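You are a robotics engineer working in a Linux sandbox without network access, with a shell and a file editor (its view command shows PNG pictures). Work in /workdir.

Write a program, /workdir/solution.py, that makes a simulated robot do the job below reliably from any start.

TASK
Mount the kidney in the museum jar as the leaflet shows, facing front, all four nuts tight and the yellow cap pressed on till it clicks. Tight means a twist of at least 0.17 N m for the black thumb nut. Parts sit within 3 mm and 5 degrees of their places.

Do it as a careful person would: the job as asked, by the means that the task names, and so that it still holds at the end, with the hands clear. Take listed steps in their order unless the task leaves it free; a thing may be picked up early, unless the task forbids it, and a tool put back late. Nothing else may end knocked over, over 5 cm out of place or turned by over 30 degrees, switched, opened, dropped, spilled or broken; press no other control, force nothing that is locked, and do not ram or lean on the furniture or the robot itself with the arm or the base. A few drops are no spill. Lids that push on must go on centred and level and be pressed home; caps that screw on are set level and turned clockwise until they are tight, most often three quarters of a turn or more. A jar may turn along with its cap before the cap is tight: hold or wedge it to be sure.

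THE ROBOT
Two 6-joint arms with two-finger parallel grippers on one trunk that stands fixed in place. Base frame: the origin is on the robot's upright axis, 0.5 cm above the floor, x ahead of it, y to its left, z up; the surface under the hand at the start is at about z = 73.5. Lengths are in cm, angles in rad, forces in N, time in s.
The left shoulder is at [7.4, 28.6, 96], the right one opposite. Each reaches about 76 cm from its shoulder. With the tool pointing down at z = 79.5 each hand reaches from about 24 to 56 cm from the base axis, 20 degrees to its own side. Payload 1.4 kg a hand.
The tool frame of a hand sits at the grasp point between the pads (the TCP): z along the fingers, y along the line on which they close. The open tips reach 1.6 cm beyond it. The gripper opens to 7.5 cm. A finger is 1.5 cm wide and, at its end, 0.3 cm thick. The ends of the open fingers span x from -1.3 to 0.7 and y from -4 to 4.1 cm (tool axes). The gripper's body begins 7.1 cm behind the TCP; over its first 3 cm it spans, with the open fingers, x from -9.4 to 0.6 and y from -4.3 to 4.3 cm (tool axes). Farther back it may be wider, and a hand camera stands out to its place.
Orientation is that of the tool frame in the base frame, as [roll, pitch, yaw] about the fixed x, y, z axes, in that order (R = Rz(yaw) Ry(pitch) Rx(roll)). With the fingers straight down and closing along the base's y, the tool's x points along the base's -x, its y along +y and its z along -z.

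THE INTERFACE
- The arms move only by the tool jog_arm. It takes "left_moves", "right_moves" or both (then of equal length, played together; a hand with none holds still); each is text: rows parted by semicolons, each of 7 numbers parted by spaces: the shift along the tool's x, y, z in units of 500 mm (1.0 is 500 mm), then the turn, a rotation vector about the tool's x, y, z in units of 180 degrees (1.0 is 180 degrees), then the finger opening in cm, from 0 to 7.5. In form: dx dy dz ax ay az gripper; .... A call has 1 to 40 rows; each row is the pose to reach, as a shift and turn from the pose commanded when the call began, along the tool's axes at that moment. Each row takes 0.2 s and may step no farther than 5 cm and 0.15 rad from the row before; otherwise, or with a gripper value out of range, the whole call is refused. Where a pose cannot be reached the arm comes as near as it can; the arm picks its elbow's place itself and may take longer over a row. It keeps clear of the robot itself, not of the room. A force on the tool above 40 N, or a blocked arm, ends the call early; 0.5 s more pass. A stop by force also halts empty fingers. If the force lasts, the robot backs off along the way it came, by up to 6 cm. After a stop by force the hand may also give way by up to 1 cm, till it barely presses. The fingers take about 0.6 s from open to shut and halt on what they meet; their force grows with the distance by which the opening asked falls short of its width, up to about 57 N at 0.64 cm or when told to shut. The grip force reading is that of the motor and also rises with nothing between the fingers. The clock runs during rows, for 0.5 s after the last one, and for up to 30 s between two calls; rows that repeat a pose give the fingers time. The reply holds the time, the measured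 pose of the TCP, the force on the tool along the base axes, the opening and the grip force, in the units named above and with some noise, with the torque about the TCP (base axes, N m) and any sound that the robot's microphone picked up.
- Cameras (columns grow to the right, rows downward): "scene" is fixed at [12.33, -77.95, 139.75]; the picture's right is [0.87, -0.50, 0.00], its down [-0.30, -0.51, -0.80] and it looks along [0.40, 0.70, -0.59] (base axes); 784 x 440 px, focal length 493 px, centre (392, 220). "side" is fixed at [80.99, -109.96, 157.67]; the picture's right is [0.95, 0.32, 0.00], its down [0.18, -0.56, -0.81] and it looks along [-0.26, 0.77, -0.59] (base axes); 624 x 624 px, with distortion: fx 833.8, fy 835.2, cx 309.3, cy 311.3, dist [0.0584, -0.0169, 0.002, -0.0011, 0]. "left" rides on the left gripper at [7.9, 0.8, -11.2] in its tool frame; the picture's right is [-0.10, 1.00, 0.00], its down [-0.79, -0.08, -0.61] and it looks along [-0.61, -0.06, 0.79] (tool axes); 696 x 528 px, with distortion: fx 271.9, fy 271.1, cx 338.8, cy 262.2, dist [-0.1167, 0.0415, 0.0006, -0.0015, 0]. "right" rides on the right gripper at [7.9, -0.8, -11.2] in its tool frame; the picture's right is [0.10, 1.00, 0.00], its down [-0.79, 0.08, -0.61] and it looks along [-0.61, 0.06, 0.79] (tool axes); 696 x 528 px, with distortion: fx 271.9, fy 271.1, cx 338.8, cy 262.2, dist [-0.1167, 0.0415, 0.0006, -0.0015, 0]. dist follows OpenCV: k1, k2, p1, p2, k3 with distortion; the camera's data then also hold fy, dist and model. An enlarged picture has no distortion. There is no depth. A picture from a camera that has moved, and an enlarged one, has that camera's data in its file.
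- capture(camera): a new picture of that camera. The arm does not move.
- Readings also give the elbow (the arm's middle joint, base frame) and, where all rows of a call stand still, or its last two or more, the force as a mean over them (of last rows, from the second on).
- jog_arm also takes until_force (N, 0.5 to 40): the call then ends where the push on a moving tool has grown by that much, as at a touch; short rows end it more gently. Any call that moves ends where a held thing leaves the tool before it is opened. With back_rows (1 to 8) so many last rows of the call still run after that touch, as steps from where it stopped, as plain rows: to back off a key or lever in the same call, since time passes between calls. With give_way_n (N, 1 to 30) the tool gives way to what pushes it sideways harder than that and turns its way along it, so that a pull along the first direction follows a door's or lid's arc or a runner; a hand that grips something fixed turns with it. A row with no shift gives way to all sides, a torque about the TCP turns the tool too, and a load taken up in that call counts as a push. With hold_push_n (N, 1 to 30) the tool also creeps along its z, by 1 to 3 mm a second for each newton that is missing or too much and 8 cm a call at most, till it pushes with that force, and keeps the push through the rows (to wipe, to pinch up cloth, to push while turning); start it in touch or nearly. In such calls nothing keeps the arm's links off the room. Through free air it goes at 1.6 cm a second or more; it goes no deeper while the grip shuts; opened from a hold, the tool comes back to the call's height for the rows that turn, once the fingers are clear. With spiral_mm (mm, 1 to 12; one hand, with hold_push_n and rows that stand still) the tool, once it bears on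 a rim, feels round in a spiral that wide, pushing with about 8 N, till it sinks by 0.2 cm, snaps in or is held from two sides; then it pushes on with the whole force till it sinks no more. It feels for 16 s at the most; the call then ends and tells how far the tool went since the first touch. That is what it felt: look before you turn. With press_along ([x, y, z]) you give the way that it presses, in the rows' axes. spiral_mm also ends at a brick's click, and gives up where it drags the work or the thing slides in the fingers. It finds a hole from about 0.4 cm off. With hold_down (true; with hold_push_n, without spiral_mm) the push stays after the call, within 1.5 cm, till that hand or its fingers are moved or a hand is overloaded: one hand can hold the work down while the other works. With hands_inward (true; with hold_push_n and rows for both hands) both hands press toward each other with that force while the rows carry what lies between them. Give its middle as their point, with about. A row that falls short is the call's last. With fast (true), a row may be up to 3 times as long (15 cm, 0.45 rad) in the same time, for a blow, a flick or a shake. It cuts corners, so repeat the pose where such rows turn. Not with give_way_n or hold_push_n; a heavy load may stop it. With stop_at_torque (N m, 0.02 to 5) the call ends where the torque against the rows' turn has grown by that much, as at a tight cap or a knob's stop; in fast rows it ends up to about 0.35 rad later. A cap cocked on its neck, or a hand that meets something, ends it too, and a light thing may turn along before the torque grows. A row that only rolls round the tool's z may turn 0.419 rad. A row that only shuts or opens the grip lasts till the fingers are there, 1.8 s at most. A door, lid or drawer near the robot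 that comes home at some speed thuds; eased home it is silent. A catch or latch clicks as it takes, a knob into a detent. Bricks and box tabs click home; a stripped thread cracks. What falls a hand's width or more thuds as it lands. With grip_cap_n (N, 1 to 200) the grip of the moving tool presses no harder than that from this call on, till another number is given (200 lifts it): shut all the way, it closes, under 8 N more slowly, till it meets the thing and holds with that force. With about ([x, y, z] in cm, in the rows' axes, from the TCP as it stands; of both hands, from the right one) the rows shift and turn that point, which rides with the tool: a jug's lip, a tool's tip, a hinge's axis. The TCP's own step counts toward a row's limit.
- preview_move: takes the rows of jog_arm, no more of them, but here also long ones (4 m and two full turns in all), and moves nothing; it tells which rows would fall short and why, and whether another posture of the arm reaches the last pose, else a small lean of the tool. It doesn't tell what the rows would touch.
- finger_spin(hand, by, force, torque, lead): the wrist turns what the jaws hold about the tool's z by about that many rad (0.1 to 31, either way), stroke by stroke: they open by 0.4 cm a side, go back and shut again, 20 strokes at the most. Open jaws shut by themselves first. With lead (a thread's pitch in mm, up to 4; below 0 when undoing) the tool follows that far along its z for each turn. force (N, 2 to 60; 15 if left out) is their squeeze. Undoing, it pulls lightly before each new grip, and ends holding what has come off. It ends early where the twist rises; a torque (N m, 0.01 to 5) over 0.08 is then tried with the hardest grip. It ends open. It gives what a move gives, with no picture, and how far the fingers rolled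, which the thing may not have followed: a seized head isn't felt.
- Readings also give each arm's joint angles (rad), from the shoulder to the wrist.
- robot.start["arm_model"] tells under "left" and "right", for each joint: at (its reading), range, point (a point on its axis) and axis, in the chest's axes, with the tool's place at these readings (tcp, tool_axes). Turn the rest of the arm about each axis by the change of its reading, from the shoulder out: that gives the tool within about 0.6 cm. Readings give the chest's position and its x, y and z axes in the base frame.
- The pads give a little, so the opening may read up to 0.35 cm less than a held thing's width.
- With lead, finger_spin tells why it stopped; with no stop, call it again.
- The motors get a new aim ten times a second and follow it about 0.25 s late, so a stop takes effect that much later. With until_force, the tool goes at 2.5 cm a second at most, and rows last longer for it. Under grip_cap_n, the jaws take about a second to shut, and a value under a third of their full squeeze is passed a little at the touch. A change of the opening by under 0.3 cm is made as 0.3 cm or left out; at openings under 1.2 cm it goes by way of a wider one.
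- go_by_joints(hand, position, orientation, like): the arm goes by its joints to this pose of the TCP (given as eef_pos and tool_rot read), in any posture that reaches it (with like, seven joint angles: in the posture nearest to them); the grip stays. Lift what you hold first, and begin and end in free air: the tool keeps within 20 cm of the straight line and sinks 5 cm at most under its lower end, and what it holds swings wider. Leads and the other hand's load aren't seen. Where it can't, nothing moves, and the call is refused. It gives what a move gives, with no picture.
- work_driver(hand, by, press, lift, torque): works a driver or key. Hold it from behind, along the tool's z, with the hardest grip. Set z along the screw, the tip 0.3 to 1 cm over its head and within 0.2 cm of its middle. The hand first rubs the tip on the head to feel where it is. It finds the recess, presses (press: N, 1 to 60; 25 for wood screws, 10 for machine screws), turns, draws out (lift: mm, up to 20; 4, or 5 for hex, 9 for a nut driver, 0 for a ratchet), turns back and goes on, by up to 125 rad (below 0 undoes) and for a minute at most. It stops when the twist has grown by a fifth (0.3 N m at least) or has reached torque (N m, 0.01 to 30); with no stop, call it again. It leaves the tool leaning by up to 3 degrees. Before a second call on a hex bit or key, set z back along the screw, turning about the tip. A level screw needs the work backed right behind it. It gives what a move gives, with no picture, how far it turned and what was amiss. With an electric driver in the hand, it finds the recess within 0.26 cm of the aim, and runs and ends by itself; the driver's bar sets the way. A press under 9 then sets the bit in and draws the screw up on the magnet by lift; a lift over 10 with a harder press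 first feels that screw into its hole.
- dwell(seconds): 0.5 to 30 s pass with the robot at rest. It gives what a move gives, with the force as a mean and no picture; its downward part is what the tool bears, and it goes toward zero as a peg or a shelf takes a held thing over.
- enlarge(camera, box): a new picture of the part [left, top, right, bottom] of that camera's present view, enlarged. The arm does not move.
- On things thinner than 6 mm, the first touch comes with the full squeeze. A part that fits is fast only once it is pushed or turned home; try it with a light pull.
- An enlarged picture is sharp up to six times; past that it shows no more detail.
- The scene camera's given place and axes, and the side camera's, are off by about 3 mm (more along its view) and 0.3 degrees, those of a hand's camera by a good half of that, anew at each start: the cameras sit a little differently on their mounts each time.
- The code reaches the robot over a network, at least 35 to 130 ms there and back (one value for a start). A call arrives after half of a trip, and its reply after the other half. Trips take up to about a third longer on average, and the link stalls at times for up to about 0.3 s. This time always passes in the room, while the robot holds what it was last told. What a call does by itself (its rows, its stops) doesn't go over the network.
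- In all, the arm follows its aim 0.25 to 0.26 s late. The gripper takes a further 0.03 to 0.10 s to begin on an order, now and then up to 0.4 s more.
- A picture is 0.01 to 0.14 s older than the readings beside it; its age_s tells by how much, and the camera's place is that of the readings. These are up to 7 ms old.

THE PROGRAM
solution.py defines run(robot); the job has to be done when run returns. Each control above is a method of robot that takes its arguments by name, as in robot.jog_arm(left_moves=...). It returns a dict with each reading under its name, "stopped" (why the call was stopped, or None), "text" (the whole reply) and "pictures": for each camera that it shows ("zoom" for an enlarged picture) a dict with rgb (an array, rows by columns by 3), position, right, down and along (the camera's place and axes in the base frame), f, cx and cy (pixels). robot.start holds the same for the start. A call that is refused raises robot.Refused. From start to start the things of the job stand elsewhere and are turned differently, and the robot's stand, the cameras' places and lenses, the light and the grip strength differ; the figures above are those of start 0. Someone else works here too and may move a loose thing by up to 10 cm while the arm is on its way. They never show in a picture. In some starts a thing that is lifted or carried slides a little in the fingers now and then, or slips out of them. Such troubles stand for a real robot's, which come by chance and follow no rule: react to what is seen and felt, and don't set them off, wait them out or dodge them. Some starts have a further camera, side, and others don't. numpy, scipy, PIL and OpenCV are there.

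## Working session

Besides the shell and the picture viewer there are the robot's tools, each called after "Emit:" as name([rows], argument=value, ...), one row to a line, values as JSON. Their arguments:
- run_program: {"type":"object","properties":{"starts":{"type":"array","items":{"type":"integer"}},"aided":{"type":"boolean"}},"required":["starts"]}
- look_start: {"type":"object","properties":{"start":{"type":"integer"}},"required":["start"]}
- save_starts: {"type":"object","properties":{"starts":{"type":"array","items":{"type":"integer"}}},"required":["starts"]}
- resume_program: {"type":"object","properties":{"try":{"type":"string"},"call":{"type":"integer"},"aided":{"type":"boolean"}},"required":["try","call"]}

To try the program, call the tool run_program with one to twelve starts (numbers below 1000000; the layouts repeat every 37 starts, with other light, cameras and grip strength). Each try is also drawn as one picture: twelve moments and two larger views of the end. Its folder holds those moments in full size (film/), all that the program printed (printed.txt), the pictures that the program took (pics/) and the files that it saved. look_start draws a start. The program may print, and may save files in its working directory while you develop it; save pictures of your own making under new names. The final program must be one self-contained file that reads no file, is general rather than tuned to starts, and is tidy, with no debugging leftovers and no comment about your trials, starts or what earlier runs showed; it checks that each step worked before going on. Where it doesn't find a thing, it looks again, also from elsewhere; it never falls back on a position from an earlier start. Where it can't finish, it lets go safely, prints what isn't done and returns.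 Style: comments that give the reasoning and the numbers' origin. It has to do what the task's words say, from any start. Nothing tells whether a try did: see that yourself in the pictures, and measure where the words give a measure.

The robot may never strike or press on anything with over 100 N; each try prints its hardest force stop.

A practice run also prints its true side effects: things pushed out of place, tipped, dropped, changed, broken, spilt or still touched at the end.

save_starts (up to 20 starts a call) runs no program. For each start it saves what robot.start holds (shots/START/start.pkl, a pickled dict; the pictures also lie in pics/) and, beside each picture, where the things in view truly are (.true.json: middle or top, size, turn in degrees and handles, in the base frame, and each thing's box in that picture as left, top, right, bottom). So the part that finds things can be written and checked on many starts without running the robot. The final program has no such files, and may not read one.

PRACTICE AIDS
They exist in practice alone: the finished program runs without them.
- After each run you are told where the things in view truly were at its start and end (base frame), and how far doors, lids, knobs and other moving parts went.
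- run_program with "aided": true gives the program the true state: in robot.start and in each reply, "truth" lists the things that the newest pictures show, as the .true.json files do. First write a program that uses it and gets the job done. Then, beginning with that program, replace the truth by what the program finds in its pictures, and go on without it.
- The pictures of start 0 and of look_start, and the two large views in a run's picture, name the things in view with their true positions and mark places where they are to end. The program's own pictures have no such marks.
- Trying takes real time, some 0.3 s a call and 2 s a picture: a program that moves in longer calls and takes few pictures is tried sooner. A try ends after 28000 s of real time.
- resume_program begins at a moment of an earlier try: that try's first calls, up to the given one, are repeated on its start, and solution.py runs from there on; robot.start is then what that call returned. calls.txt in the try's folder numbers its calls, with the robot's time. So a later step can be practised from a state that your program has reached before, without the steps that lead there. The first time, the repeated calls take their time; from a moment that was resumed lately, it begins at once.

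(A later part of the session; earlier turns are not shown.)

Emit:
run_program(starts=[177,178,179,180,181,182,183,184,185,186,187,188])

```text
start 177: the program ran to its end; ended at 1818 s after 1139 calls; force stops 0; side effects: none; picture: runs/092_start177/film.png
truly, at the start (base frame, cm): blue backing plate middle [60.2, 13.8, 80.5], turned -126.0 degrees; kidney mount middle [54.5, 18.0, 80.4], turned -126.0 degrees; red fibre gasket middle [37.8, 24.0, 75.7], turned -90.0 degrees; clear jar lid middle [52.1, -28.3, 75.5], turned 98.0 degrees; black thumb nut middle [36.7, -12.6, 74.8], turned -19.0 degrees; black thumb nut middle [36.6, -19.7, 74.8], turned -20.0 degrees; black thumb nut middle [30.5, -7.3, 74.8], turned -27.0 degrees; black thumb nut middle [31.4, -19.3, 74.8], turned -66.0 degrees; yellow filler cap middle [31.1, -25.6, 74.9], turned -42.0 degrees; museum jar middle [50.0, -3.9, 82.4], turned -95.0 degrees; gasket rest middle [37.8, 24.0, 74.8], turned -90.0 degrees
truly, at the end (base frame, cm): blue backing plate middle [52.0, -4.1, 81.9], turned -95.0 degrees; kidney mount middle [49.4, -3.9, 81.9], turned -95.0 degrees; red fibre gasket middle [50.0, -4.0, 88.3], turned -95.0 degrees; clear jar lid middle [50.0, -4.0, 89.9], turned 85.0 degrees; black thumb nut middle [46.7, 3.2, 90.0], turned -63.0 degrees; black thumb nut middle [45.5, -10.3, 90.0], turned -28.0 degrees; black thumb nut middle [54.5, 2.5, 90.0], turned 20.0 degrees; black thumb nut middle [53.2, -11.0, 90.0], turned -156.0 degrees; yellow filler cap middle [50.0, -4.0, 90.8], turned -77.0 degrees; gasket rest middle [37.8, 24.0, 74.8], turned -90.0 degrees; molar tooth middle [50.2, -63.5, 77.4], turned -95.0 degrees; incisor tooth middle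 [49.6, -69.2, 77.7], turned -95.0 degrees; canine tooth middle [56.7, -64.1, 77.9], turned -95.0 degrees
The kidney is mounted and the jar is closed.

start 178: the program ran to its end; ended at 1803 s after 1112 calls; force stops 0; side effects: none; picture: runs/092_start178/film.png
truly, at the start (base frame, cm): blue backing plate middle [65.8, 11.9, 80.6], turned -104.0 degrees; kidney mount middle [59.0, 13.6, 80.6], turned -104.0 degrees; red fibre gasket middle [42.6, 16.4, 75.8], turned -108.0 degrees; clear jar lid middle [57.3, -30.6, 75.6], turned -33.0 degrees; black thumb nut middle [37.1, -18.3, 74.9], turned 17.0 degrees; black thumb nut middle [31.7, -27.8, 74.9], turned -35.0 degrees; black thumb nut middle [42.0, -21.2, 74.9], turned -7.0 degrees; black thumb nut middle [37.1, -31.4, 74.9], turned 107.0 degrees; yellow filler cap middle [29.7, -33.5, 75.0], turned 103.0 degrees; molar tooth middle [50.3, -66.3, 77.5], turned -97.0 degrees; gasket rest middle [42.6, 16.4, 74.9], turned -108.0 degrees; incisor tooth middle [49.6, -72.1, 77.8], turned -97.0 degrees; canine tooth middle [56.9, -67.1, 78.1], turned -97.0 degrees; premolar tooth middle [48.9, -77.8, 77.7], turned -97.0 degrees
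truly, at the end (base frame, cm): blue backing plate middle [53.1, -6.8, 82.0], turned -89.0 degrees; kidney mount middle [50.6, -6.7, 82.0], turned -89.0 degrees; red fibre gasket middle [51.2, -6.7, 88.4], turned -89.0 degrees; clear jar lid middle [51.3, -6.8, 90.0], turned -89.0 degrees; black thumb nut middle [55.0, 0.1, 90.1], turned -6.0 degrees; black thumb nut middle [55.2, -13.5, 90.1], turned -128.0 degrees; black thumb nut middle [47.2, 0.0, 90.1], turned -34.0 degrees; black thumb nut middle [47.4, -13.6, 90.1], turned 91.0 degrees; yellow filler cap middle [51.3, -6.8, 91.0], turned 38.0 degrees; molar tooth middle [50.3, -66.3, 77.5], turned -97.0 degrees; gasket rest middle [42.6, 16.4, 74.9], turned -108.0 degrees
The kidney is mounted and the jar is closed.

start 179: the program ran to its end; ended at 1924 s after 1295 calls; force stops 0; side effects: none; picture: runs/092_start179/film.png
truly, at the start (base frame, cm): blue backing plate middle [67.3, 15.9, 80.7], turned -91.0 degrees; kidney mount middle [60.3, 16.0, 80.7], turned -91.0 degrees; red fibre gasket middle [48.1, 22.0, 75.9], turned -114.0 degrees; clear jar lid middle [56.1, -36.0, 75.7], turned -16.0 degrees; black thumb nut middle [43.8, -15.2, 75.0], turned -34.0 degrees; black thumb nut middle [50.6, -21.8, 75.0], turned -52.0 degrees; black thumb nut middle [56.2, -23.5, 75.0], turned 17.0 degrees; black thumb nut middle [39.1, -19.7, 75.0], turned -43.0 degrees; yellow filler cap middle [44.5, -47.0, 75.1], turned -95.0 degrees; gasket rest middle [48.1, 22.0, 75.0], turned -114.0 degrees; molar tooth middle [48.6, -67.3, 77.6], turned -102.0 degrees; incisor tooth middle [47.3, -73.0, 77.9], turned -102.0 degrees; canine tooth middle [55.0, -68.7, 78.1], turned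 -102.0 degrees; premolar tooth middle [46.1, -78.6, 77.7], turned -102.0 degrees
truly, at the end (base frame, cm): blue backing plate middle [56.5, -8.2, 82.1], turned -83.0 degrees; kidney mount middle [53.9, -8.5, 82.1], turned -83.0 degrees; red fibre gasket middle [54.6, -8.3, 88.5], turned -83.0 degrees; clear jar lid middle [54.6, -8.4, 90.1], turned 97.0 degrees; black thumb nut middle [51.5, -15.6, 90.2], turned -47.0 degrees; black thumb nut middle [49.8, -2.1, 90.2], turned 177.0 degrees; black thumb nut middle [59.3, -14.6, 90.2], turned -151.0 degrees; black thumb nut middle [57.6, -1.1, 90.2], turned -70.0 degrees; yellow filler cap middle [54.6, -8.4, 91.0], turned -85.0 degrees; gasket rest middle [48.1, 22.0, 75.0], turned -114.0 degrees; molar tooth middle [48.6, -67.3, 77.6], turned -102.0 degrees; incisor tooth middle [47.3, -73.0, 77.9], turned -102.0 degrees
Mishap: the right arm stopped in row 6 (right hand): the held thing left the tool; the commanded pose is now the measured one
Mishap: the right arm stopped in row 4 (right hand): the held thing left the tool; the commanded pose is now the measured one
The kidney is mounted and the jar is closed.

start 180: the program ran to its end; ended at 1666 s after 1078 calls; force stops 0; side effects: none; picture: runs/092_start180/film.png
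truly, at the start (base frame, cm): blue backing plate middle [59.5, 24.6, 79.4], turned -124.0 degrees; kidney mount middle [53.6, 28.6, 79.4], turned -124.0 degrees; red fibre gasket middle [36.1, 23.7, 74.6], turned -71.0 degrees; clear jar lid middle [60.3, -27.8, 74.5], turned -72.0 degrees; black thumb nut middle [40.3, -8.4, 73.7], turned -9.0 degrees; black thumb nut middle [34.8, -21.9, 73.7], turned 36.0 degrees; black thumb nut middle [35.0, -12.2, 73.7], turned -152.0 degrees; black thumb nut middle [42.2, -16.3, 73.7], turned -25.0 degrees; yellow filler cap middle [47.6, -24.1, 73.8], turned 167.0 degrees; gasket rest middle [36.1, 23.7, 73.7], turned -71.0 degrees; museum jar middle [50.7, 2.9, 81.4], turned -85.0 degrees; plate holder middle [56.5, 26.6, 74.7], turned -124.0 degrees
truly, at the end (base frame, cm): blue backing plate middle [52.6, 3.1, 80.8], turned -86.0 degrees; kidney mount middle [50.1, 2.9, 80.8], turned -86.0 degrees; red fibre gasket middle [50.7, 2.9, 87.2], turned -86.0 degrees; clear jar lid middle [50.8, 2.9, 88.8], turned -85.0 degrees; black thumb nut middle [46.3, 9.4, 88.9], turned -164.0 degrees; black thumb nut middle [55.1, -3.6, 88.9], turned -32.0 degrees; black thumb nut middle [54.1, 10.0, 88.9], turned -115.0 degrees; black thumb nut middle [47.4, -4.2, 88.9], turned -37.0 degrees; yellow filler cap middle [50.8, 2.9, 89.8], turned 178.0 degrees; gasket rest middle [36.1, 23.7, 73.7], turned -71.0 degrees; plate holder middle [56.5, 27.0, 74.7], turned -123.0 degrees; molar tooth middle [61.2, -55.7, 76.3], turned -85.0 degrees
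Mishap: the left arm stopped in row 2 (left hand): the held thing left the tool; the commanded pose is now the measured one
The kidney is mounted and the jar is closed.

start 181: the program ran to its end; ended at 1122 s after 960 calls; force stops 0; side effects: jar backing is still touched; picture: runs/092_start181/film.png
truly, at the start (base frame, cm): blue backing plate middle [61.5, 0.9, 80.2], turned -116.0 degrees; kidney mount middle [55.1, 4.0, 80.2], turned -116.0 degrees; red fibre gasket middle [40.4, 13.0, 75.4], turned -103.0 degrees; clear jar lid middle [49.8, -50.0, 75.2], turned 48.0 degrees; black thumb nut middle [31.3, -29.9, 74.5], turned 47.0 degrees; black thumb nut middle [29.7, -35.6, 74.5], turned -35.0 degrees; black thumb nut middle [39.4, -31.7, 74.5], turned -7.0 degrees; black thumb nut middle [52.3, -33.5, 74.5], turned -2.0 degrees; yellow filler cap middle [37.8, -46.8, 74.6], turned 109.0 degrees; museum jar middle [49.8, -16.8, 82.2], turned -100.0 degrees; gasket rest middle [40.4, 13.0, 74.5], turned -103.0 degrees
truly, at the end (base frame, cm): blue backing plate middle [29.3, 40.0, 97.2], turned 23.0 degrees; kidney mount middle [55.1, 4.0, 80.2], turned -116.0 degrees; red fibre gasket middle [40.4, 13.0, 75.4], turned -103.0 degrees; clear jar lid middle [49.8, -50.0, 75.2], turned 48.0 degrees; black thumb nut middle [31.3, -29.9, 74.5], turned 47.0 degrees; black thumb nut middle [29.7, -35.6, 74.5], turned -35.0 degrees; black thumb nut middle [39.4, -31.7, 74.5], turned -7.0 degrees; black thumb nut middle [52.3, -33.5, 74.5], turned -2.0 degrees; yellow filler cap middle [37.8, -46.8, 74.6], turned 109.0 degrees; museum jar middle [49.0, -16.9, 82.2], turned -88.0 degrees; gasket rest middle [40.4, 13.0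, 74.5], turned -103.0 degrees
Mishap: the right arm stopped in row 6 (right hand): the held thing left the tool; the commanded pose is now the measured one
Mishap: the blue plate won't go down
Mishap: the blue plate won't go down
Mishap: the blue plate won't go down
Mishap: the blue plate won't go down
Mishap: the left arm can't reach there
Not done: the blue plate in the rear groove; the kidney mount in the front groove; putting the holder back; the gasket on the jar; the lid on the gasket; nut 1 on and tight; nut 2 on and tight; nut 3 on and tight; nut 4 on and tight; the cap pressed on; clearing the hands

start 182: the program ran to its end; ended at 1836 s after 1211 calls; force stops 0; side effects: none; picture: runs/092_start182/film.png
truly, at the start (base frame, cm): blue backing plate middle [63.0, 29.5, 79.7], turned -122.0 degrees; kidney mount middle [57.0, 33.3, 79.7], turned -122.0 degrees; red fibre gasket middle [40.7, 30.8, 74.9], turned -109.0 degrees; clear jar lid middle [59.4, -26.8, 74.7], turned 88.0 degrees; black thumb nut middle [35.1, -2.8, 74.0], turned -8.0 degrees; black thumb nut middle [48.6, -16.4, 74.0], turned -4.0 degrees; black thumb nut middle [49.1, -9.8, 74.0], turned 5.0 degrees; black thumb nut middle [40.7, -10.8, 74.0], turned -33.0 degrees; yellow filler cap middle [30.1, -29.0, 74.1], turned 42.0 degrees; museum jar middle [52.4, 6.2, 81.7], turned -94.0 degrees; gasket rest middle [40.7, 30.8, 74.0], turned -109.0 degrees; molar tooth middle [54.0, -53.3, 76.6], turned -94.0 degrees; incisor tooth middle [53.6, -59.1, 76.9], turned -94.0 degrees; canine tooth middle [60.6, -53.8, 77.2], turned -94.0 degrees; tooth holder middle [56.7, -62.3, 75.1], turned -94.0 degrees; molar tooth middle [60.2, -59.6, 76.6], turned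 -94.0 degrees
truly, at the end (base frame, cm): blue backing plate middle [54.4, 6.0, 81.1], turned -94.0 degrees; kidney mount middle [51.8, 6.3, 81.1], turned -94.0 degrees; red fibre gasket middle [52.5, 6.2, 87.5], turned -94.0 degrees; clear jar lid middle [52.5, 6.2, 89.1], turned 86.0 degrees; black thumb nut middle [49.0, 13.2, 89.2], turned -92.0 degrees; black thumb nut middle [48.0, -0.3, 89.2], turned -16.0 degrees; black thumb nut middle [55.8, -0.9, 89.2], turned -110.0 degrees; black thumb nut middle [56.8, 12.7, 89.2], turned -95.0 degrees; yellow filler cap middle [52.5, 6.2, 90.0], turned 9.0 degrees; gasket rest middle [40.7, 30.8, 74.0], turned -109.0 degrees; molar tooth middle [54.0, -53.3, 76.6], turned -94.0 degrees; incisor tooth middle [53.6, -59.1, 76.9], turned -94.0 degrees; canine tooth middle [60.6, -53.8, 77.2], turned -94.0 degrees; premolar tooth middle [53.3, -64.9, 76.7], turned -94.0 degrees; plate holder middle [60.2, 31.6, 75.0], turned -123.0 degrees; molar tooth middle [60.2, -59.6, 76.6], turned -94.0 degrees
Mishap: there is no clear way for the left arm
The kidney is mounted and the jar is closed.

start 183: the program ran to its end; ended at 2113 s after 1335 calls; force stops 0; side effects: none; picture: runs/092_start183/film.png
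truly, at the start (base frame, cm): blue backing plate middle [70.1, 36.6, 79.9], turned -64.0 degrees; kidney mount middle [63.7, 33.6, 79.8], turned -64.0 degrees; red fibre gasket middle [47.1, 37.7, 75.1], turned -66.0 degrees; clear jar lid middle [64.0, -17.4, 74.9], turned 84.0 degrees; black thumb nut middle [37.7, -3.4, 74.2], turned 20.0 degrees; black thumb nut middle [43.2, -2.1, 74.2], turned -28.0 degrees; black thumb nut middle [42.8, 6.5, 74.2], turned 13.0 degrees; black thumb nut middle [46.7, -13.6, 74.2], turned -25.0 degrees; yellow filler cap middle [44.9, -27.2, 74.3], turned -36.0 degrees; gasket rest middle [47.1, 37.7, 74.2], turned -66.0 degrees; molar tooth middle [66.1, -48.6, 76.8], turned -87.0 degrees
truly, at the end (base frame, cm): blue backing plate middle [58.8, 10.0, 81.3], turned -91.0 degrees; kidney mount middle [56.2, 9.9, 81.3], turned -91.0 degrees; red fibre gasket middle [56.9, 9.9, 87.7], turned -91.0 degrees; clear jar lid middle [56.9, 9.9, 89.3], turned 89.0 degrees; black thumb nut middle [53.0, 16.8, 89.4], turned -47.0 degrees; black thumb nut middle [52.8, 3.2, 89.4], turned -98.0 degrees; black thumb nut middle [60.6, 3.2, 89.4], turned -59.0 degrees; black thumb nut middle [60.8, 16.8, 89.4], turned -4.0 degrees; yellow filler cap middle [56.9, 9.9, 90.2], turned -5.0 degrees; gasket rest middle [47.1, 37.7, 74.2], turned -66.0 degrees
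The kidney is mounted and the jar is closed.

start 184: the program ran to its end; ended at 1840 s after 1197 calls; force stops 0; side effects: none; picture: runs/092_start184/film.png
truly, at the start (base frame, cm): blue backing plate middle [70.4, 21.0, 80.2], turned -112.0 degrees; kidney mount middle [63.8, 23.6, 80.2], turned -112.0 degrees; red fibre gasket middle [43.6, 31.1, 75.4], turned -127.0 degrees; clear jar lid middle [54.6, -20.6, 75.2], turned 76.0 degrees; black thumb nut middle [40.4, 0.3, 74.5], turned 7.0 degrees; black thumb nut middle [43.5, -25.7, 74.5], turned -130.0 degrees; black thumb nut middle [38.2, -7.0, 74.5], turned -42.0 degrees; black thumb nut middle [44.0, -15.1, 74.5], turned -101.0 degrees; yellow filler cap middle [37.4, -33.6, 74.6], turned 112.0 degrees; gasket rest middle [43.6, 31.1, 74.5], turned -127.0 degrees; molar tooth middle [54.1, -56.2, 77.1], turned -95.0 degrees; incisor tooth middle [53.6, -61.9, 77.4], turned -95.0 degrees; premolar tooth middle [53.1, -67.7, 77.2], turned -95.0 degrees; canine tooth middle [60.7, -56.7, 77.6], turned -95.0 degrees; tooth holder middle [56.6, -65.1, 75.6], turned -95.0 degrees; molar tooth middle [60.2, -62.5, 77.1], turned -95.0 degrees
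truly, at the end (base frame, cm): blue backing plate middle [55.5, 3.2, 81.6], turned -95.0 degrees; kidney mount middle [52.9, 3.5, 81.6], turned -95.0 degrees; red fibre gasket middle [53.6, 3.4, 88.0], turned 85.0 degrees; clear jar lid middle [53.7, 3.3, 89.6], turned 85.0 degrees; black thumb nut middle [56.8, -3.7, 89.7], turned -9.0 degrees; black thumb nut middle [50.3, 10.5, 89.7], turned -144.0 degrees; black thumb nut middle [58.1, 9.8, 89.7], turned -120.0 degrees; black thumb nut middle [49.1, -3.0, 89.7], turned -157.0 degrees; yellow filler cap middle [53.7, 3.3, 90.5], turned 88.0 degrees; gasket rest middle [43.6, 31.1, 74.5], turned -127.0 degrees; molar tooth middle [54.1, -56.2, 77.1], turned -95.0 degrees; incisor tooth middle [53.6, -61.9, 77.4], turned -95.0 degrees; canine tooth middle [60.7, -56.7, 77.6], turned -95.0 degrees; premolar tooth middle [53.1, -67.7, 77.2], turned -95.0 degrees
Mishap: I don't see the nut where it should be
The kidney is mounted and the jar is closed.

start 185: the program ran to its end; ended at 1863 s after 1188 calls; force stops 0; side effects: none; picture: runs/092_start185/film.png
truly, at the start (base frame, cm): blue backing plate middle [73.2, 9.0, 80.3], turned -118.0 degrees; kidney mount middle [67.0, 12.3, 80.3], turned -118.0 degrees; red fibre gasket middle [43.6, 21.0, 75.5], turned -111.0 degrees; clear jar lid middle [54.9, -39.5, 75.3], turned 77.0 degrees; black thumb nut middle [39.3, -16.7, 74.6], turned 158.0 degrees; black thumb nut middle [35.1, -21.5, 74.6], turned 26.0 degrees; black thumb nut middle [45.5, -19.0, 74.6], turned -27.0 degrees; black thumb nut middle [44.5, -24.4, 74.6], turned 146.0 degrees; yellow filler cap middle [35.7, -38.6, 74.7], turned -18.0 degrees; museum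 jar middle [50.3, -6.7, 82.2], turned -96.0 degrees; gasket rest middle [43.6, 21.0, 74.6], turned -111.0 degrees
truly, at the end (base frame, cm): blue backing plate middle [52.2, -6.9, 81.7], turned -96.0 degrees; kidney mount middle [49.6, -6.7, 81.7], turned -96.0 degrees; red fibre gasket middle [50.3, -6.7, 88.1], turned -96.0 degrees; clear jar lid middle [50.3, -6.8, 89.7], turned 84.0 degrees; black thumb nut middle [53.5, -13.8, 89.8], turned 34.0 degrees; black thumb nut middle [45.7, -13.1, 89.8], turned 36.0 degrees; black thumb nut middle [47.0, 0.5, 89.8], turned -165.0 degrees; black thumb nut middle [54.8, -0.3, 89.8], turned 47.0 degrees; yellow filler cap middle [50.3, -6.8, 90.6], turned -42.0 degrees; gasket rest middle [43.6, 21.0, 74.6], turned -111.0 degrees; molar tooth middle [49.9, -66.3, 77.2], turned -96.0 degrees
Mishap: I don't see the nut where it should be
The kidney is mounted and the jar is closed.

start 186: the program ran to its end; ended at 1731 s after 1061 calls; force stops 0; side effects: none; picture: runs/092_start186/film.png
truly, at the start (base frame, cm): blue backing plate middle [60.4, 19.0, 81.2], turned -66.0 degrees; kidney mount middle [53.9, 16.1, 81.2], turned -66.0 degrees; red fibre gasket middle [38.1, 20.3, 76.4], turned -87.0 degrees; clear jar lid middle [65.1, -30.7, 76.2], turned 169.0 degrees; black thumb nut middle [34.9, -16.2, 75.5], turned 149.0 degrees; black thumb nut middle [40.0, -24.8, 75.5], turned -8.0 degrees; black thumb nut middle [47.5, -26.7, 75.5], turned -2.0 degrees; black thumb nut middle [43.7, -30.6, 75.5], turned -1.0 degrees; yellow filler cap middle [51.1, -34.7, 75.6], turned 16.0 degrees; gasket rest middle [38.1, 20.3, 75.5], turned -87.0 degrees; museum jar middle [53.6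, -7.4, 83.1], turned -79.0 degrees; plate holder middle [57.1, 17.5, 76.5], turned -66.0 degrees
truly, at the end (base frame, cm): blue backing plate middle [55.6, -7.0, 82.6], turned -80.0 degrees; kidney mount middle [53.1, -7.5, 82.6], turned -80.0 degrees; red fibre gasket middle [53.7, -7.3, 89.0], turned -81.0 degrees; clear jar lid middle [53.8, -7.4, 90.6], turned -80.0 degrees; black thumb nut middle [56.4, 0.1, 90.7], turned 172.0 degrees; black thumb nut middle [58.7, -13.4, 90.7], turned -56.0 degrees; black thumb nut middle [51.0, -14.7, 90.7], turned -90.0 degrees; black thumb nut middle [48.7, -1.3, 90.7], turned -7.0 degrees; yellow filler cap middle [53.8, -7.4, 91.5], turned 30.0 degrees; gasket rest middle [38.1, 20.3, 75.5], turned -87.0 degrees
The kidney is mounted and the jar is closed.

start 187: the program ran to its end; ended at 1700 s after 1076 calls; force stops 0; side effects: none; picture: runs/092_start187/film.png
truly, at the start (base frame, cm): blue backing plate middle [59.3, 19.2, 80.8], turned -83.0 degrees; kidney mount middle [52.3, 18.4, 80.8], turned -83.0 degrees; red fibre gasket middle [35.3, 13.9, 76.0], turned -92.0 degrees; clear jar lid middle [57.9, -35.3, 75.8], turned -54.0 degrees; black thumb nut middle [37.2, -9.7, 75.1], turned 30.0 degrees; black thumb nut middle [30.4, -29.3, 75.1], turned -110.0 degrees; black thumb nut middle [46.0, -22.1, 75.1], turned -13.0 degrees; black thumb nut middle [38.4, -17.8, 75.1], turned -28.0 degrees; yellow filler cap middle [37.8, -33.0, 75.2], turned -36.0 degrees; gasket rest middle [35.3, 13.9, 75.1], turned -92.0 degrees; museum jar middle [49.3, -5.4, 82.8], turned -90.0 degrees; plate holder middle [55.8, 18.8, 76.1], turned -83.0 degrees; molar tooth middle [55.4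, -64.7, 77.7], turned -90.0 degrees; incisor tooth middle [55.4, -70.5, 78.0], turned -90.0 degrees
truly, at the end (base frame, cm): blue backing plate middle [51.3, -5.4, 82.2], turned -90.0 degrees; kidney mount middle [48.7, -5.5, 82.2], turned -90.0 degrees; red fibre gasket middle [49.3, -5.5, 88.6], turned -90.0 degrees; clear jar lid middle [49.3, -5.5, 90.2], turned -89.0 degrees; black thumb nut middle [45.4, 1.3, 90.3], turned 100.0 degrees; black thumb nut middle [45.5, -12.3, 90.3], turned 162.0 degrees; black thumb nut middle [53.3, -12.2, 90.3], turned -48.0 degrees; black thumb nut middle [53.2, 1.4, 90.3], turned -87.0 degrees; yellow filler cap middle [49.3, -5.5, 91.2], turned -30.0 degrees; gasket rest middle [35.3, 13.9, 75.1], turned -92.0 degrees; molar tooth middle [55.4, -64.7, 77.7], turned -90.0 degrees; plate holder middle [55.7, 18.8, 76.1], turned -84.0 degrees
The kidney is mounted and the jar is closed.

start 188: the program ran to its end; ended at 1614 s after 1066 calls; force stops 0; side effects: none; picture: runs/092_start188/film.png
truly, at the start (base frame, cm): blue backing plate middle [68.9, 21.7, 80.6], turned -94.0 degrees; kidney mount middle [61.8, 22.2, 80.6], turned -94.0 degrees; red fibre gasket middle [35.8, 31.5, 75.8], turned -119.0 degrees; clear jar lid middle [59.5, -14.2, 75.6], turned -155.0 degrees; black thumb nut middle [39.4, -12.5, 74.9], turned 24.0 degrees; black thumb nut middle [35.1, -22.7, 74.9], turned 9.0 degrees; black thumb nut middle [35.5, -2.5, 74.9], turned -37.0 degrees; black thumb nut middle [31.9, -8.2, 74.9], turned -21.0 degrees; yellow filler cap middle [37.3, -33.1, 75.0], turned -45.0 degrees; gasket rest middle [35.8, 31.5, 74.9], turned -119.0 degrees; museum jar middle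 [49.9, 5.3, 82.6], turned -82.0 degrees; plate holder middle [65.3, 22.0, 75.9], turned -94.0 degrees
truly, at the end (base frame, cm): blue backing plate middle [51.8, 5.6, 82.0], turned -83.0 degrees; kidney mount middle [49.2, 5.2, 82.0], turned -83.0 degrees; red fibre gasket middle [49.9, 5.3, 88.4], turned 97.0 degrees; clear jar lid middle [49.9, 5.2, 90.0], turned -83.0 degrees; black thumb nut middle [52.8, 12.5, 90.1], turned 48.0 degrees; black thumb nut middle [46.8, -2.0, 90.1], turned -24.0 degrees; black thumb nut middle [45.1, 11.5, 90.1], turned 14.0 degrees; black thumb nut middle [54.6, -1.0, 90.1], turned -116.0 degrees; yellow filler cap middle [49.9, 5.2, 90.9], turned -57.0 degrees; gasket rest middle [35.8, 31.5, 74.9], turned -119.0 degrees; molar tooth middle [63.5, -52.7, 77.5], turned -82.0 degrees
The kidney is mounted and the jar is closed.
```

```bash
cd /workdir && ls p && wc -l p/*.py && cat mk fin L && ls runs | tail -15
```

```text
1_base.py
2_shapes.py
3_vision.py
4_arms.py
5_bench.py
6_hands.py
7_slide.py
7z_fallen.py
8_job.py
9_dev.py
   167 p/1_base.py
   255 p/2_shapes.py
   550 p/3_vision.py
   207 p/4_arms.py
   361 p/5_bench.py
   271 p/6_hands.py
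   189 p/7_slide.py
   181 p/7z_fallen.py
   403 p/8_job.py
   153 p/9_dev.py
  2737 total
#!/bin/bash
cat /workdir/p/[1-9]*.py $1 > /workdir/solution.py
#!/bin/bash
cat p/[1-8]*.py | grep -v '^ *log(' > ${1:-solution.py}
#!/bin/bash
# usage: L run.start from-pattern [exclude-regex] [width]
d=$(ls -d /workdir/runs/${1/./*_start}); sed -n "/$2/,\$p" $d/log.txt | grep -Ev "CHECKPOINT|${3:-xxxxx}" | sed 's/  */ /g' | cut -c1-${4:-170}
091_start174
091_start175
091_start176
092_start177
092_start178
092_start179
092_start180
092_start181
092_start182
092_start183
092_start184
092_start185
092_start186
092_start187
092_start188
```

```bash
cd /workdir && cat p/8_job.py
```

```text
# ---------------------------------------------------------------------------
# The job.
# ---------------------------------------------------------------------------

class Job(Gatherer):
    NUT_GRIP = 1.1         # the pads' height on a nut: the fingertips then clear the lid by 3 mm
    NUT_OPENING = 3.6
    # A nut is tight from 0.17 N m. Friction and noise add up to 0.08 to the reading; the jar turns along at 0.6.
    TIGHT, AMPLY_TIGHT = 0.27, 0.33

    def __init__(self, robot):
        super().__init__(robot)
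        self.snapped = False
        self.mishaps = Trouble, robot.Refused, ValueError      # the last is a fit or plan that breaks down numerically

    # -- How each part is held and where it goes ------------------------------

    def sheet_fitting(self, sheet):
        """By the top edge, where the hand keeps clear of the kidney and of the jar's studs. There is no
        room to open the fingers inside the jar, so the sheet slides the last bit down its groove alone."""
        x, heading, lean = grid((-4.3, -3.3, -1.5, 1.5, 3.3, 4.3), (0, np.pi), np.arange(30, 88, 3) * DEG).T
        grips, hand = shift(x, 0, SHEET_HEIGHT - 0.45) @ leaning(heading, lean), hand_balls(1.1)
        seat, free = shift(0, REAR_GROOVE if sheet is self.plate else FRONT_GROOVE, JAR_FLOOR), 2.0
        tools = shift(z=free) @ seat @ grips
        room = np.minimum(box_distance(apply(tools, hand[:, :3]), self.jar.shape.boxes),
                          box_distance(apply(grips, hand[:, :3]), sheet.shape.boxes)) - hand[:, 3]
        room = np.c_[room, hand_shape(1.1).distance(apply(inv(tools), self.jar.shape.points)) + 0.1]
        return Fitting([sheet], grips[room.min(1) > 0.1], 0.45, 50, seat[None], grid(both(5.1), [0], [0]),
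                       FLANGE_TOP - JAR_FLOOR, free, spots=((-2, 0, SHEET_HEIGHT), (2, 0, SHEET_HEIGHT)))

    def gasket_fitting(self):
        """Across the middle of a long side. On its rest the fingertips can reach past it."""
        y, heading, lean = grid(both(4.05), [0, np.pi], np.arange(15, 56, 2.5) * DEG).T
        ground = self.table.pose[2, 3] + FLANGE_TOP * (self.gasket.parent is self.jar)
        under = (self.gasket.pose @ shift(0, y))[:, 2, 3] - ground
        z = np.clip(PAD_HEIGHT - under, GASKET_THICKNESS, PAD_HEIGHT - 0.08)
        return Fitting([self.gasket], shift(0, y, z) @ leaning(heading, lean), 2.5, 15,
                       shift(z=FLANGE_TOP) @ turn("z", [0, np.pi]), np.c_[STUDS, np.zeros(4)], STUD_TOP - FLANGE_TOP,
                       0.3, spots=tuple(grid(both(4.3), both(4.05), [GASKET_THICKNESS])))

    def lid_fitting(self):
        """By the neck; where that is hard to get at, by its top and with the very fingertips."""
        z = FLANGE_TOP + GASKET_THICKNESS
        fitting = Fitting([self.lid], round_grips(1.9), 2.0, 45,
                          shift(z=z) @ turn("z", [0, np.pi]), np.c_[STUDS, np.zeros(4)], STUD_TOP - z, 0)
        return fitting if self.best_grip(fitting)[0] > self.EASY else replace(fitting, grips=round_grips(2.3, 0.3, 2))

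    def nut_fitting(self, stud):
        loose = [nut for nut in self.nuts if nut.placed and nut.parent is not self.jar]
        return Fitting(loose, round_grips(1.0), NUT_WIDTH, 30, shift(*stud, LID_TOP) @ ANY_TURN, np.zeros((1, 3)),
                       STUD_TOP - LID_TOP, THREAD_START, THREAD_START)

    def cap_fitting(self):
        seat = shift(*self.lid.value[:2, 3], LID_TOP - LID_THICKNESS + NECK_TOP - CAP_DEPTH)
        return Fitting([self.cap], round_grips(1.0), CAP_WIDTH, 15, seat @ ANY_TURN, np.zeros((1, 3)),
                       CAP_DEPTH, 0.3, CAP_SNAP)

    # -- Making the work reachable ---------------------------------------------

    def nearer_arm(self, thing):
        return min(self.arms, key=lambda arm: norm((arm.shoulder.pose - thing.pose)[:3, 3]))

    def turn_jar_for_sheets(self):
        """Turn the jar so that the sheets go in with ease. Those out of reach yet can be had in any grip,
        by turning the holder."""
        tasks = []
        for sheet in self.family(self.holder)[1:]:
            fitting = self.sheet_fitting(sheet)
            ease, arm, _, _ = self.best_grip(fitting)
            if ease > self.EASY:
                easy = self.ease_of_taking(arm, sheet, fitting) > self.EASY
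                tasks.append((arm, replace(fitting, grips=fitting.grips[easy])))
            else:
                tasks.append((self.nearer_arm(sheet), fitting))

        def ease_at(poses):
            return np.min([self.ease_at_jar(*task, poses, self.holder.pose).max(-1) for task in tasks], 0)
        if ease_at(self.jar.pose) < self.EASY:
            self.bring_in_reach(self.jar, ease_at, 0, 40)

    def turn_holder(self):
        """Turn the holder so that the nearer arm can take its sheets with grips that also do at the jar."""
        arm = self.nearer_arm(self.holder)
        fittings = [self.sheet_fitting(sheet) for sheet in self.family(self.holder)[1:]]

        def ease_of(fitting, poses):
            tools = shift(z=[[0], [self.RISE]]) @ fitting.things[0].value @ fitting.grips
            taking = arm.solve(poses[..., None, None, :, :] @ tools)[1].min(-2)
            return np.minimum(taking, self.ease_at_jar(arm, fitting, self.jar.pose, poses) + 0.5).max(-1)
        self.bring_in_reach(self.holder, lambda poses: np.min([ease_of(f, poses) for f in fittings], 0), 8, 84)

    def draw_lid(self, inward):
        """Where the lid's neck lies too far out, draw it 3 cm nearer. The fingertips would slide on its
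        glass, so the hand is rolled a little and hooks the corner of one into the nearest hole."""
        holes = np.c_[STUDS, np.full(4, LID_THICKNESS)]
        opening, corner = 3.0, (0.45, -1.62, 1.6)
        grips = round_grips(0) @ shift(*PAD) @ turn("z", 12 * DEG) @ inv(shift(*corner))
        arm, tool = self.point_at(self.lid, holes[np.argmax(apply(self.lid.pose, holes) @ inward)], grips, opening, 4)
        for way in np.arange(-0.3, 3.1, 0.3):
            arm.kick(shift(*way * inward) @ tool, np.clip(2 * way, 0, 2) * inward - [0, 0, 3])
            log('draw', way, (arm.pose - tool)[:3, 3], arm.force)
        self.lid.value = shift(*(arm.pose - tool)[:2, 3] / 2) @ self.lid.value
        self.lid.may_slide(1.2)
        self.withdraw(arm)
        self.confirm([self.lid], self.eyes(arm))

    # -- The steps. Each can be begun anew after a mishap. -----------------------

    def find_fingers(self):
        for arm in self.arms:
            arm.find_fingers()

    def find_all(self):
        """Find what stands on the table. Where someone else has moved a thing, that is its place from now on."""
        before = {thing: thing.pose for thing in self.homes if thing is not self.sliding}
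        things = [self.gasket, self.holder, self.jar, self.lid]
        # A fallen lid may cover the small parts, so they aren't checked again before it is on.
        things += [thing for thing in (self.cap, *self.nuts) if not thing.placed or self.lid.parent is self.jar]
        self.survey([thing for thing in things if thing.parent is self.table or not thing.placed])
        for thing in self.holder, self.jar:
            if thing not in self.homes or thing in before and norm((thing.pose - before[thing])[:2, 3]) > 2.5:
                self.homes[thing] = thing.pose
        self.sliding = None

    def on_seat(self, fitting):
        """The part that is on that seat or over it, if any."""
        name, place = (fitting.things + self.nuts)[0].name, fitting.seats[0][:2, 3]
        return next((t for t in self.family(self.jar) if t.name == name and norm(t.value[:2, 3] - place) < 1.5), None)

    def centred_below(self, thing, fitting, height):
        step = self.offset(thing, fitting.seats[0])
        return norm(step[:2]) < 0.5 and step[2] < height

    def sits(self, thing, fitting):
        """Grooves, studs and neck guide a part that is down to well within 3 mm; one that has missed them
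        or is cocked stands high."""
        square = thing.round or min(norm(self.offset(thing, seat)[3:]) for seat in fitting.seats) < 4 * DEG
        return square and self.centred_below(thing, fitting, fitting.rest + 0.15)

    def fit(self, fitting):
        """Bring a part to its seat, unless one is there already, and check that it sits. One that has stuck
        on its way down is pushed lightly, if it has spots for that; any other is taken and put on anew."""
        thing = self.on_seat(fitting)
        if thing and self.sits(thing, fitting):
            return thing
        if thing and fitting.spots and self.centred_below(thing, fitting, fitting.entry - 1):
            self.press(thing, fitting, max(fitting.spots, key=lambda spot: apply(thing.pose, [spot])[0, 2]), 4)
        else:
            if not thing and fitting.things[0].round:
                self.set_upright(fitting)
            arm = self.fetch(replace(fitting, things=[thing]) if thing else fitting)
            thing = arm.held
            self.place(arm, fitting)
        if not self.sits(thing, fitting):
            raise Trouble(f"the {thing.name} doesn't sit right")
        return thing

    def fit_sheet(self, sheet):
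        fitting = self.sheet_fitting(sheet)
        if not sheet.known or sheet.parent is self.table:
            self.find_sheet(sheet, fitting.seats[0])
        if sheet.parent is self.table or self.makeshift:
            self.regain(fitting)
        if sheet.parent is self.holder and self.best_grip(fitting)[0] < self.EASY:
            self.turn_jar_for_sheets()
            if self.best_grip(fitting)[0] < self.EASY:
                self.turn_holder()
        self.fit(fitting)
        sheet.tracked = False      # in its groove it can't move, and it shows badly through the glass

    def fit_gasket(self):
        self.lay_anew(self.gasket_fitting())
        self.fit(self.gasket_fitting())

    def fit_lid(self):
        arm, grips = self.nearer_arm(self.lid), self.lid_fitting().grips
        for _ in range(3):
            ease = self.comfort(arm, self.lid.pose @ grips, ignoring=self.things, spare=0.1)
            if self.lid.parent is self.table and ease.max() < 1.0:
                self.draw_lid(np.r_[unit((arm.shoulder.pose - self.lid.pose)[:2, 3]), 0])
        self.lay_anew(self.lid_fitting())
        self.fit(self.lid_fitting())

    def round_nut(self, nut, headings, lean):
        return shift(*nut.pose[:3, 3] + [0, 0, self.NUT_GRIP]) @ leaning(headings, lean)

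    def plan_stroke(self, nut):
        """The wrists can't point straight down at the jar's top. A hand turns a nut by swinging round it,
        leaning; this finds the arm, lean and clockwise headings of the longest such stroke. It is made
        blind, so unless it gets very short it keeps 2 cm from the full reach, where the readings run off."""
        headings = np.arange(168, -169, -8) * DEG
        raised = shift(z=LID_TOP + THREAD_START - nut.value[2, 3])
        options = []
        for arm in self.arms:
            for lean in np.arange(20, 57, 4) * DEG:
                poses = raised @ self.round_nut(nut, headings, lean)
                ease = self.comfort(arm, poses, self.NUT_OPENING, [nut], THREAD_START)
                reach = inverse(inv(arm.shoulder.pose) @ poses)[1]
                for spare, enough in (2, np.inf), (1.1, 7):
                    runs = np.split(headings, np.flatnonzero(np.r_[True, ((ease < 0.5) | (reach < spare))[1:]]))
                    stroke = max(runs, key=len)[1:]
                    options.append((min(len(stroke), enough) + spare - 4 * abs(lean - 35 * DEG), arm, lean, stroke))
        _, arm, lean, headings = max(options, key=lambda option: option[0])
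        if len(headings) < 4:
            raise Trouble("neither hand can turn the nut")
        return arm, lean, headings

    def gap_under(self, nut, arm):
        """By sight, how far a nut still is from the lid."""
        around = apply(nut.pose, grid(both(3), both(3), (-1.5, 2)))
        self.confirm([nut], self.eyes(arm), around)
        log('gap %.3f' % (nut.value[2, 3] - LID_TOP))
        return nut.value[2, 3] - LID_TOP

    def swing_back(self, arm, postures):
        """Open the fingers and go back to the first of a stroke's postures. The robot may stop once
        for a wrist that is still wound up, and once where a finger that touches the nut comes free."""
        for _ in range(3):
            with suppress(Trouble):
                arm.fingers(self.NUT_OPENING)
                return arm.follow(postures[norm(postures - arm.q).argmin()::-1], 7)
        raise Trouble("the fingers don't come free of the nut")

    def run_down(self, nut, arm, lean, headings):
        """Turn a nut down to the lid with a grip so light that the fingers slip when it gets there."""
        force, idle = 14, 0
        per_stroke = PITCH * np.ptp(headings) / (2 * np.pi)
        left = self.gap_under(nut, arm)
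        while left > 0.015:
            count = int(np.clip(left / per_stroke, 1, 6))
            nut.value = shift(z=-min(left, count * per_stroke) / 2) @ nut.value
            nut.loosen([0.01, 0.01, count * per_stroke / 2, 0.01, 0.01, 0])
            for _ in range(count):
                poses = self.round_nut(nut, headings, lean)
                postures = arm.solve(poses)[0]
                arm.settle(poses[0], within=0.15, tries=3)
                self.pinch(arm, nut, NUT_WIDTH, force)
                with suppress(Slipped):
                    arm.follow(postures, 7)
                self.swing_back(arm, postures)
            before, left = left, self.gap_under(nut, arm)
            if before - left < 0.4 * count * per_stroke:
                if left < 0.04:
                    return
                force, idle = force + 8, idle + 1
                if idle == 4:
                    raise Trouble("the nut doesn't go down its thread")

    def twist(self, arm, postures):
        """Turn a gripped nut in small steps, and return the most twist that lasted for three of them. It
        shows in the torque reading and, at 9 N m a rad, in how far the soft wrist stays behind its command."""
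        twists, most = [0, 0], 0
        with suppress(Slipped):
            for posture in postures[1:]:
                aim = posture + arm.trim
                arm.play([(arm.told + aim) / 2] + [aim] * 4)
                twists.append(min(arm.torque[2], 9 * (jacobian(arm.q) @ (arm.q - posture))[5]))
                log('twist %.2f' % twists[-1], arm.torque[2], arm.width)
                most = max(most, np.mean(twists[-3:]))
                if most > self.AMPLY_TIGHT:
                    break
        return most

    def tighten(self, nut, arm, lean, headings):
        """With the hardest grip, turn on till the nut is tight, by a full turn at most."""
        for _ in range(int(2 * np.pi / np.ptp(headings)) + 1):
            poses, before = self.round_nut(nut, headings, lean), self.jar.pose
            postures = arm.solve(poses)[0]
            arm.settle(poses[0], within=0.12)
            self.pinch(arm, nut, NUT_WIDTH, 200)
            twist = self.twist(arm, postures)
            self.swing_back(arm, postures)
            self.jar.may_slide(0.15)
            nut.loosen([0, 0, 0.02, 0, 0, 0])
            left = self.gap_under(nut, arm)
            if twist > self.TIGHT:
                if left > 0.06:
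                    raise Trouble("the nut jams above the lid")
                return
            if abs(gap(before, self.jar.pose)[5]) > 5 * DEG:
                raise Trouble("the jar turns along with the nut")
        raise Trouble("the nut doesn't get tight")

    def fit_nut(self, stud):
        nut = self.fit(self.nut_fitting(stud))
        arm, lean, headings = self.plan_stroke(nut)
        log('stroke', arm.side, lean / DEG, headings[[0, -1]] / DEG)
        poses = self.round_nut(nut, headings, lean)
        arm.fingers(self.NUT_OPENING)
        self.travel(arm, shift(z=2) @ poses[len(poses) // 2], poses)
        self.gap_under(nut, arm)
        poses = self.round_nut(nut, headings[len(headings) // 2::-1], lean)
        arm.settle(shift(z=1.3) @ poses[0], within=0.15)
        arm.glide(poses[0])
        arm.follow(arm.solve(poses)[0])
        self.run_down(nut, arm, lean, headings)
        self.tighten(nut, arm, lean, headings)
        self.withdraw(arm)

    def fit_cap(self):
        self.lid.may_slide(0.15)      # the nuts can drag it through the play of its holes
        self.look(self.eyes(self.left), self.family(self.jar), apply(self.lid.pose, self.lid.shape.points))
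        fitting = self.cap_fitting()
        self.fit(fitting)
        self.snapped = self.snapped or self.press(self.cap, fitting, (0, 0, CAP_HEIGHT), 36)      # it takes up to 25 N
        if not self.snapped and self.offset(self.cap, fitting.seats[0])[2] > 0.3 * CAP_SNAP:
            raise Trouble("the cap hasn't clicked home")

    def finish(self):
        for arm in self.arms:
            self.park(arm)

    def steps(self):
        yield "finding the fingertips", self.find_fingers
        yield "finding the parts", self.find_all
        yield "the blue plate in the rear groove", lambda: self.fit_sheet(self.plate)
        yield "the kidney mount in the front groove", lambda: self.fit_sheet(self.mount)
        yield "putting the holder back", lambda: self.put_back(self.holder)
        yield "the gasket on the jar", self.fit_gasket
        yield "the lid on the gasket", self.fit_lid
        for number, stud in enumerate(STUDS, 1):
            yield f"nut {number} on and tight", lambda stud=stud: self.fit_nut(stud)
        yield "the cap pressed on", self.fit_cap
        yield "clearing the hands", self.finish

    # -- Mishaps -----------------------------------------------------------------

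    def trace(self, thing, arm):
        """Look whether a part that has slipped out has dropped onto its seat. A flat one may also lie across
        the studs, tipped to the side where it overhangs. A sheet in the jar shows too badly from here."""
        self.fell_at, self.makeshift, thing.placed = thing.pose[:2, 3], False, False
        self.upset |= {thing, self.cap, *self.nuts}
        last, saved, spread = inv(self.jar.pose) @ thing.pose, self.belief.save(), self.slip(thing)
        poses = [T for parent, T in self.landings if parent is self.jar and norm((T - last)[:2, 3]) < 2]
        if thing in (self.gasket, self.lid) and norm(last[:2, 3]) < 12:
            spread = [0.7, 0.7, 0.3, 0.08, 0.06, 0.08]
            for x, y in grid((-2.5, 0, 2.5), (-2.5, 0, 2.5)):
                tipped = shift(x, y, STUD_TOP - min(np.hypot(x, y), 1)) @ turn("x", -y / 14) @ turn("y", x / 18)
                poses.append(tipped @ turn("z", yaw_of(last)))
        if poses and thing not in (self.plate, self.mount):
            thing.put(self.jar, poses[len(poses) // 2], 2 * np.array(spread))
            self.try_poses(thing, self.pictures(self.eyes(arm), self.group(thing)), poses, spread, 0)
            if not found(self.look(self.eyes(arm), self.group(thing))[thing]):
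                self.belief.restore(saved)

    def set_upright(self, fitting):
        for arm in self.arms:
            if arm.held and self.landings[0][1][2, 2] < 0.99:      # a mishap came while it was being turned over
                self.set_down(arm)
        for thing in fitting.things:
            for _ in range(5):
                if thing.parent is self.table and thing.value[2, 2] < 0.9:
                    self.tip_up(thing, fitting)

    def recover(self):
        """Get the hands out from among the things, and find out anew where everything is."""
        self.on_reply(self.robot.dwell(seconds=1.5))
        self.upset.add(self.gasket)
        for arm in self.arms:
            thing = arm.held
            if thing and arm.width < 0.08:
                arm.held = None
                arm.fingers(4.5)
                self.trace(thing, arm)
            elif thing:
                thing.loosen(2 * self.slip(thing))
            elif arm.opening < arm.width - 0.1:
                arm.fingers(min(arm.width + 1.2, 7.5))
            for _ in range(4):
                if self.room(arm, arm.q, ignoring=[self.other(arm)]) < 1.5:
                    self.withdraw(arm)
        self.find_all()

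    def attempt(self, step):
        """Do a step, beginning it anew after a mishap. Tells whether it got done."""
        for tries in range(5):
            try:
                if tries:
                    self.recover()
                step()
                return True
            except self.mishaps as trouble:
                print(f"Mishap: {trouble}")
        return False

    def give_up(self):
        for action in self.set_down, self.park:
            for arm in self.arms:
                try:
                    action(arm)
                except self.mishaps as trouble:
                    print(f"Mishap: {trouble}")


def run(robot):
    job = Job(robot)
    steps = list(job.steps())
    for done, (_, step) in enumerate(steps):
        if not job.attempt(step):
            job.give_up()
            print("Not done: " + "; ".join(name for name, _ in steps[done:]))
            return
    print("The kidney is mounted and the jar is closed.")
```

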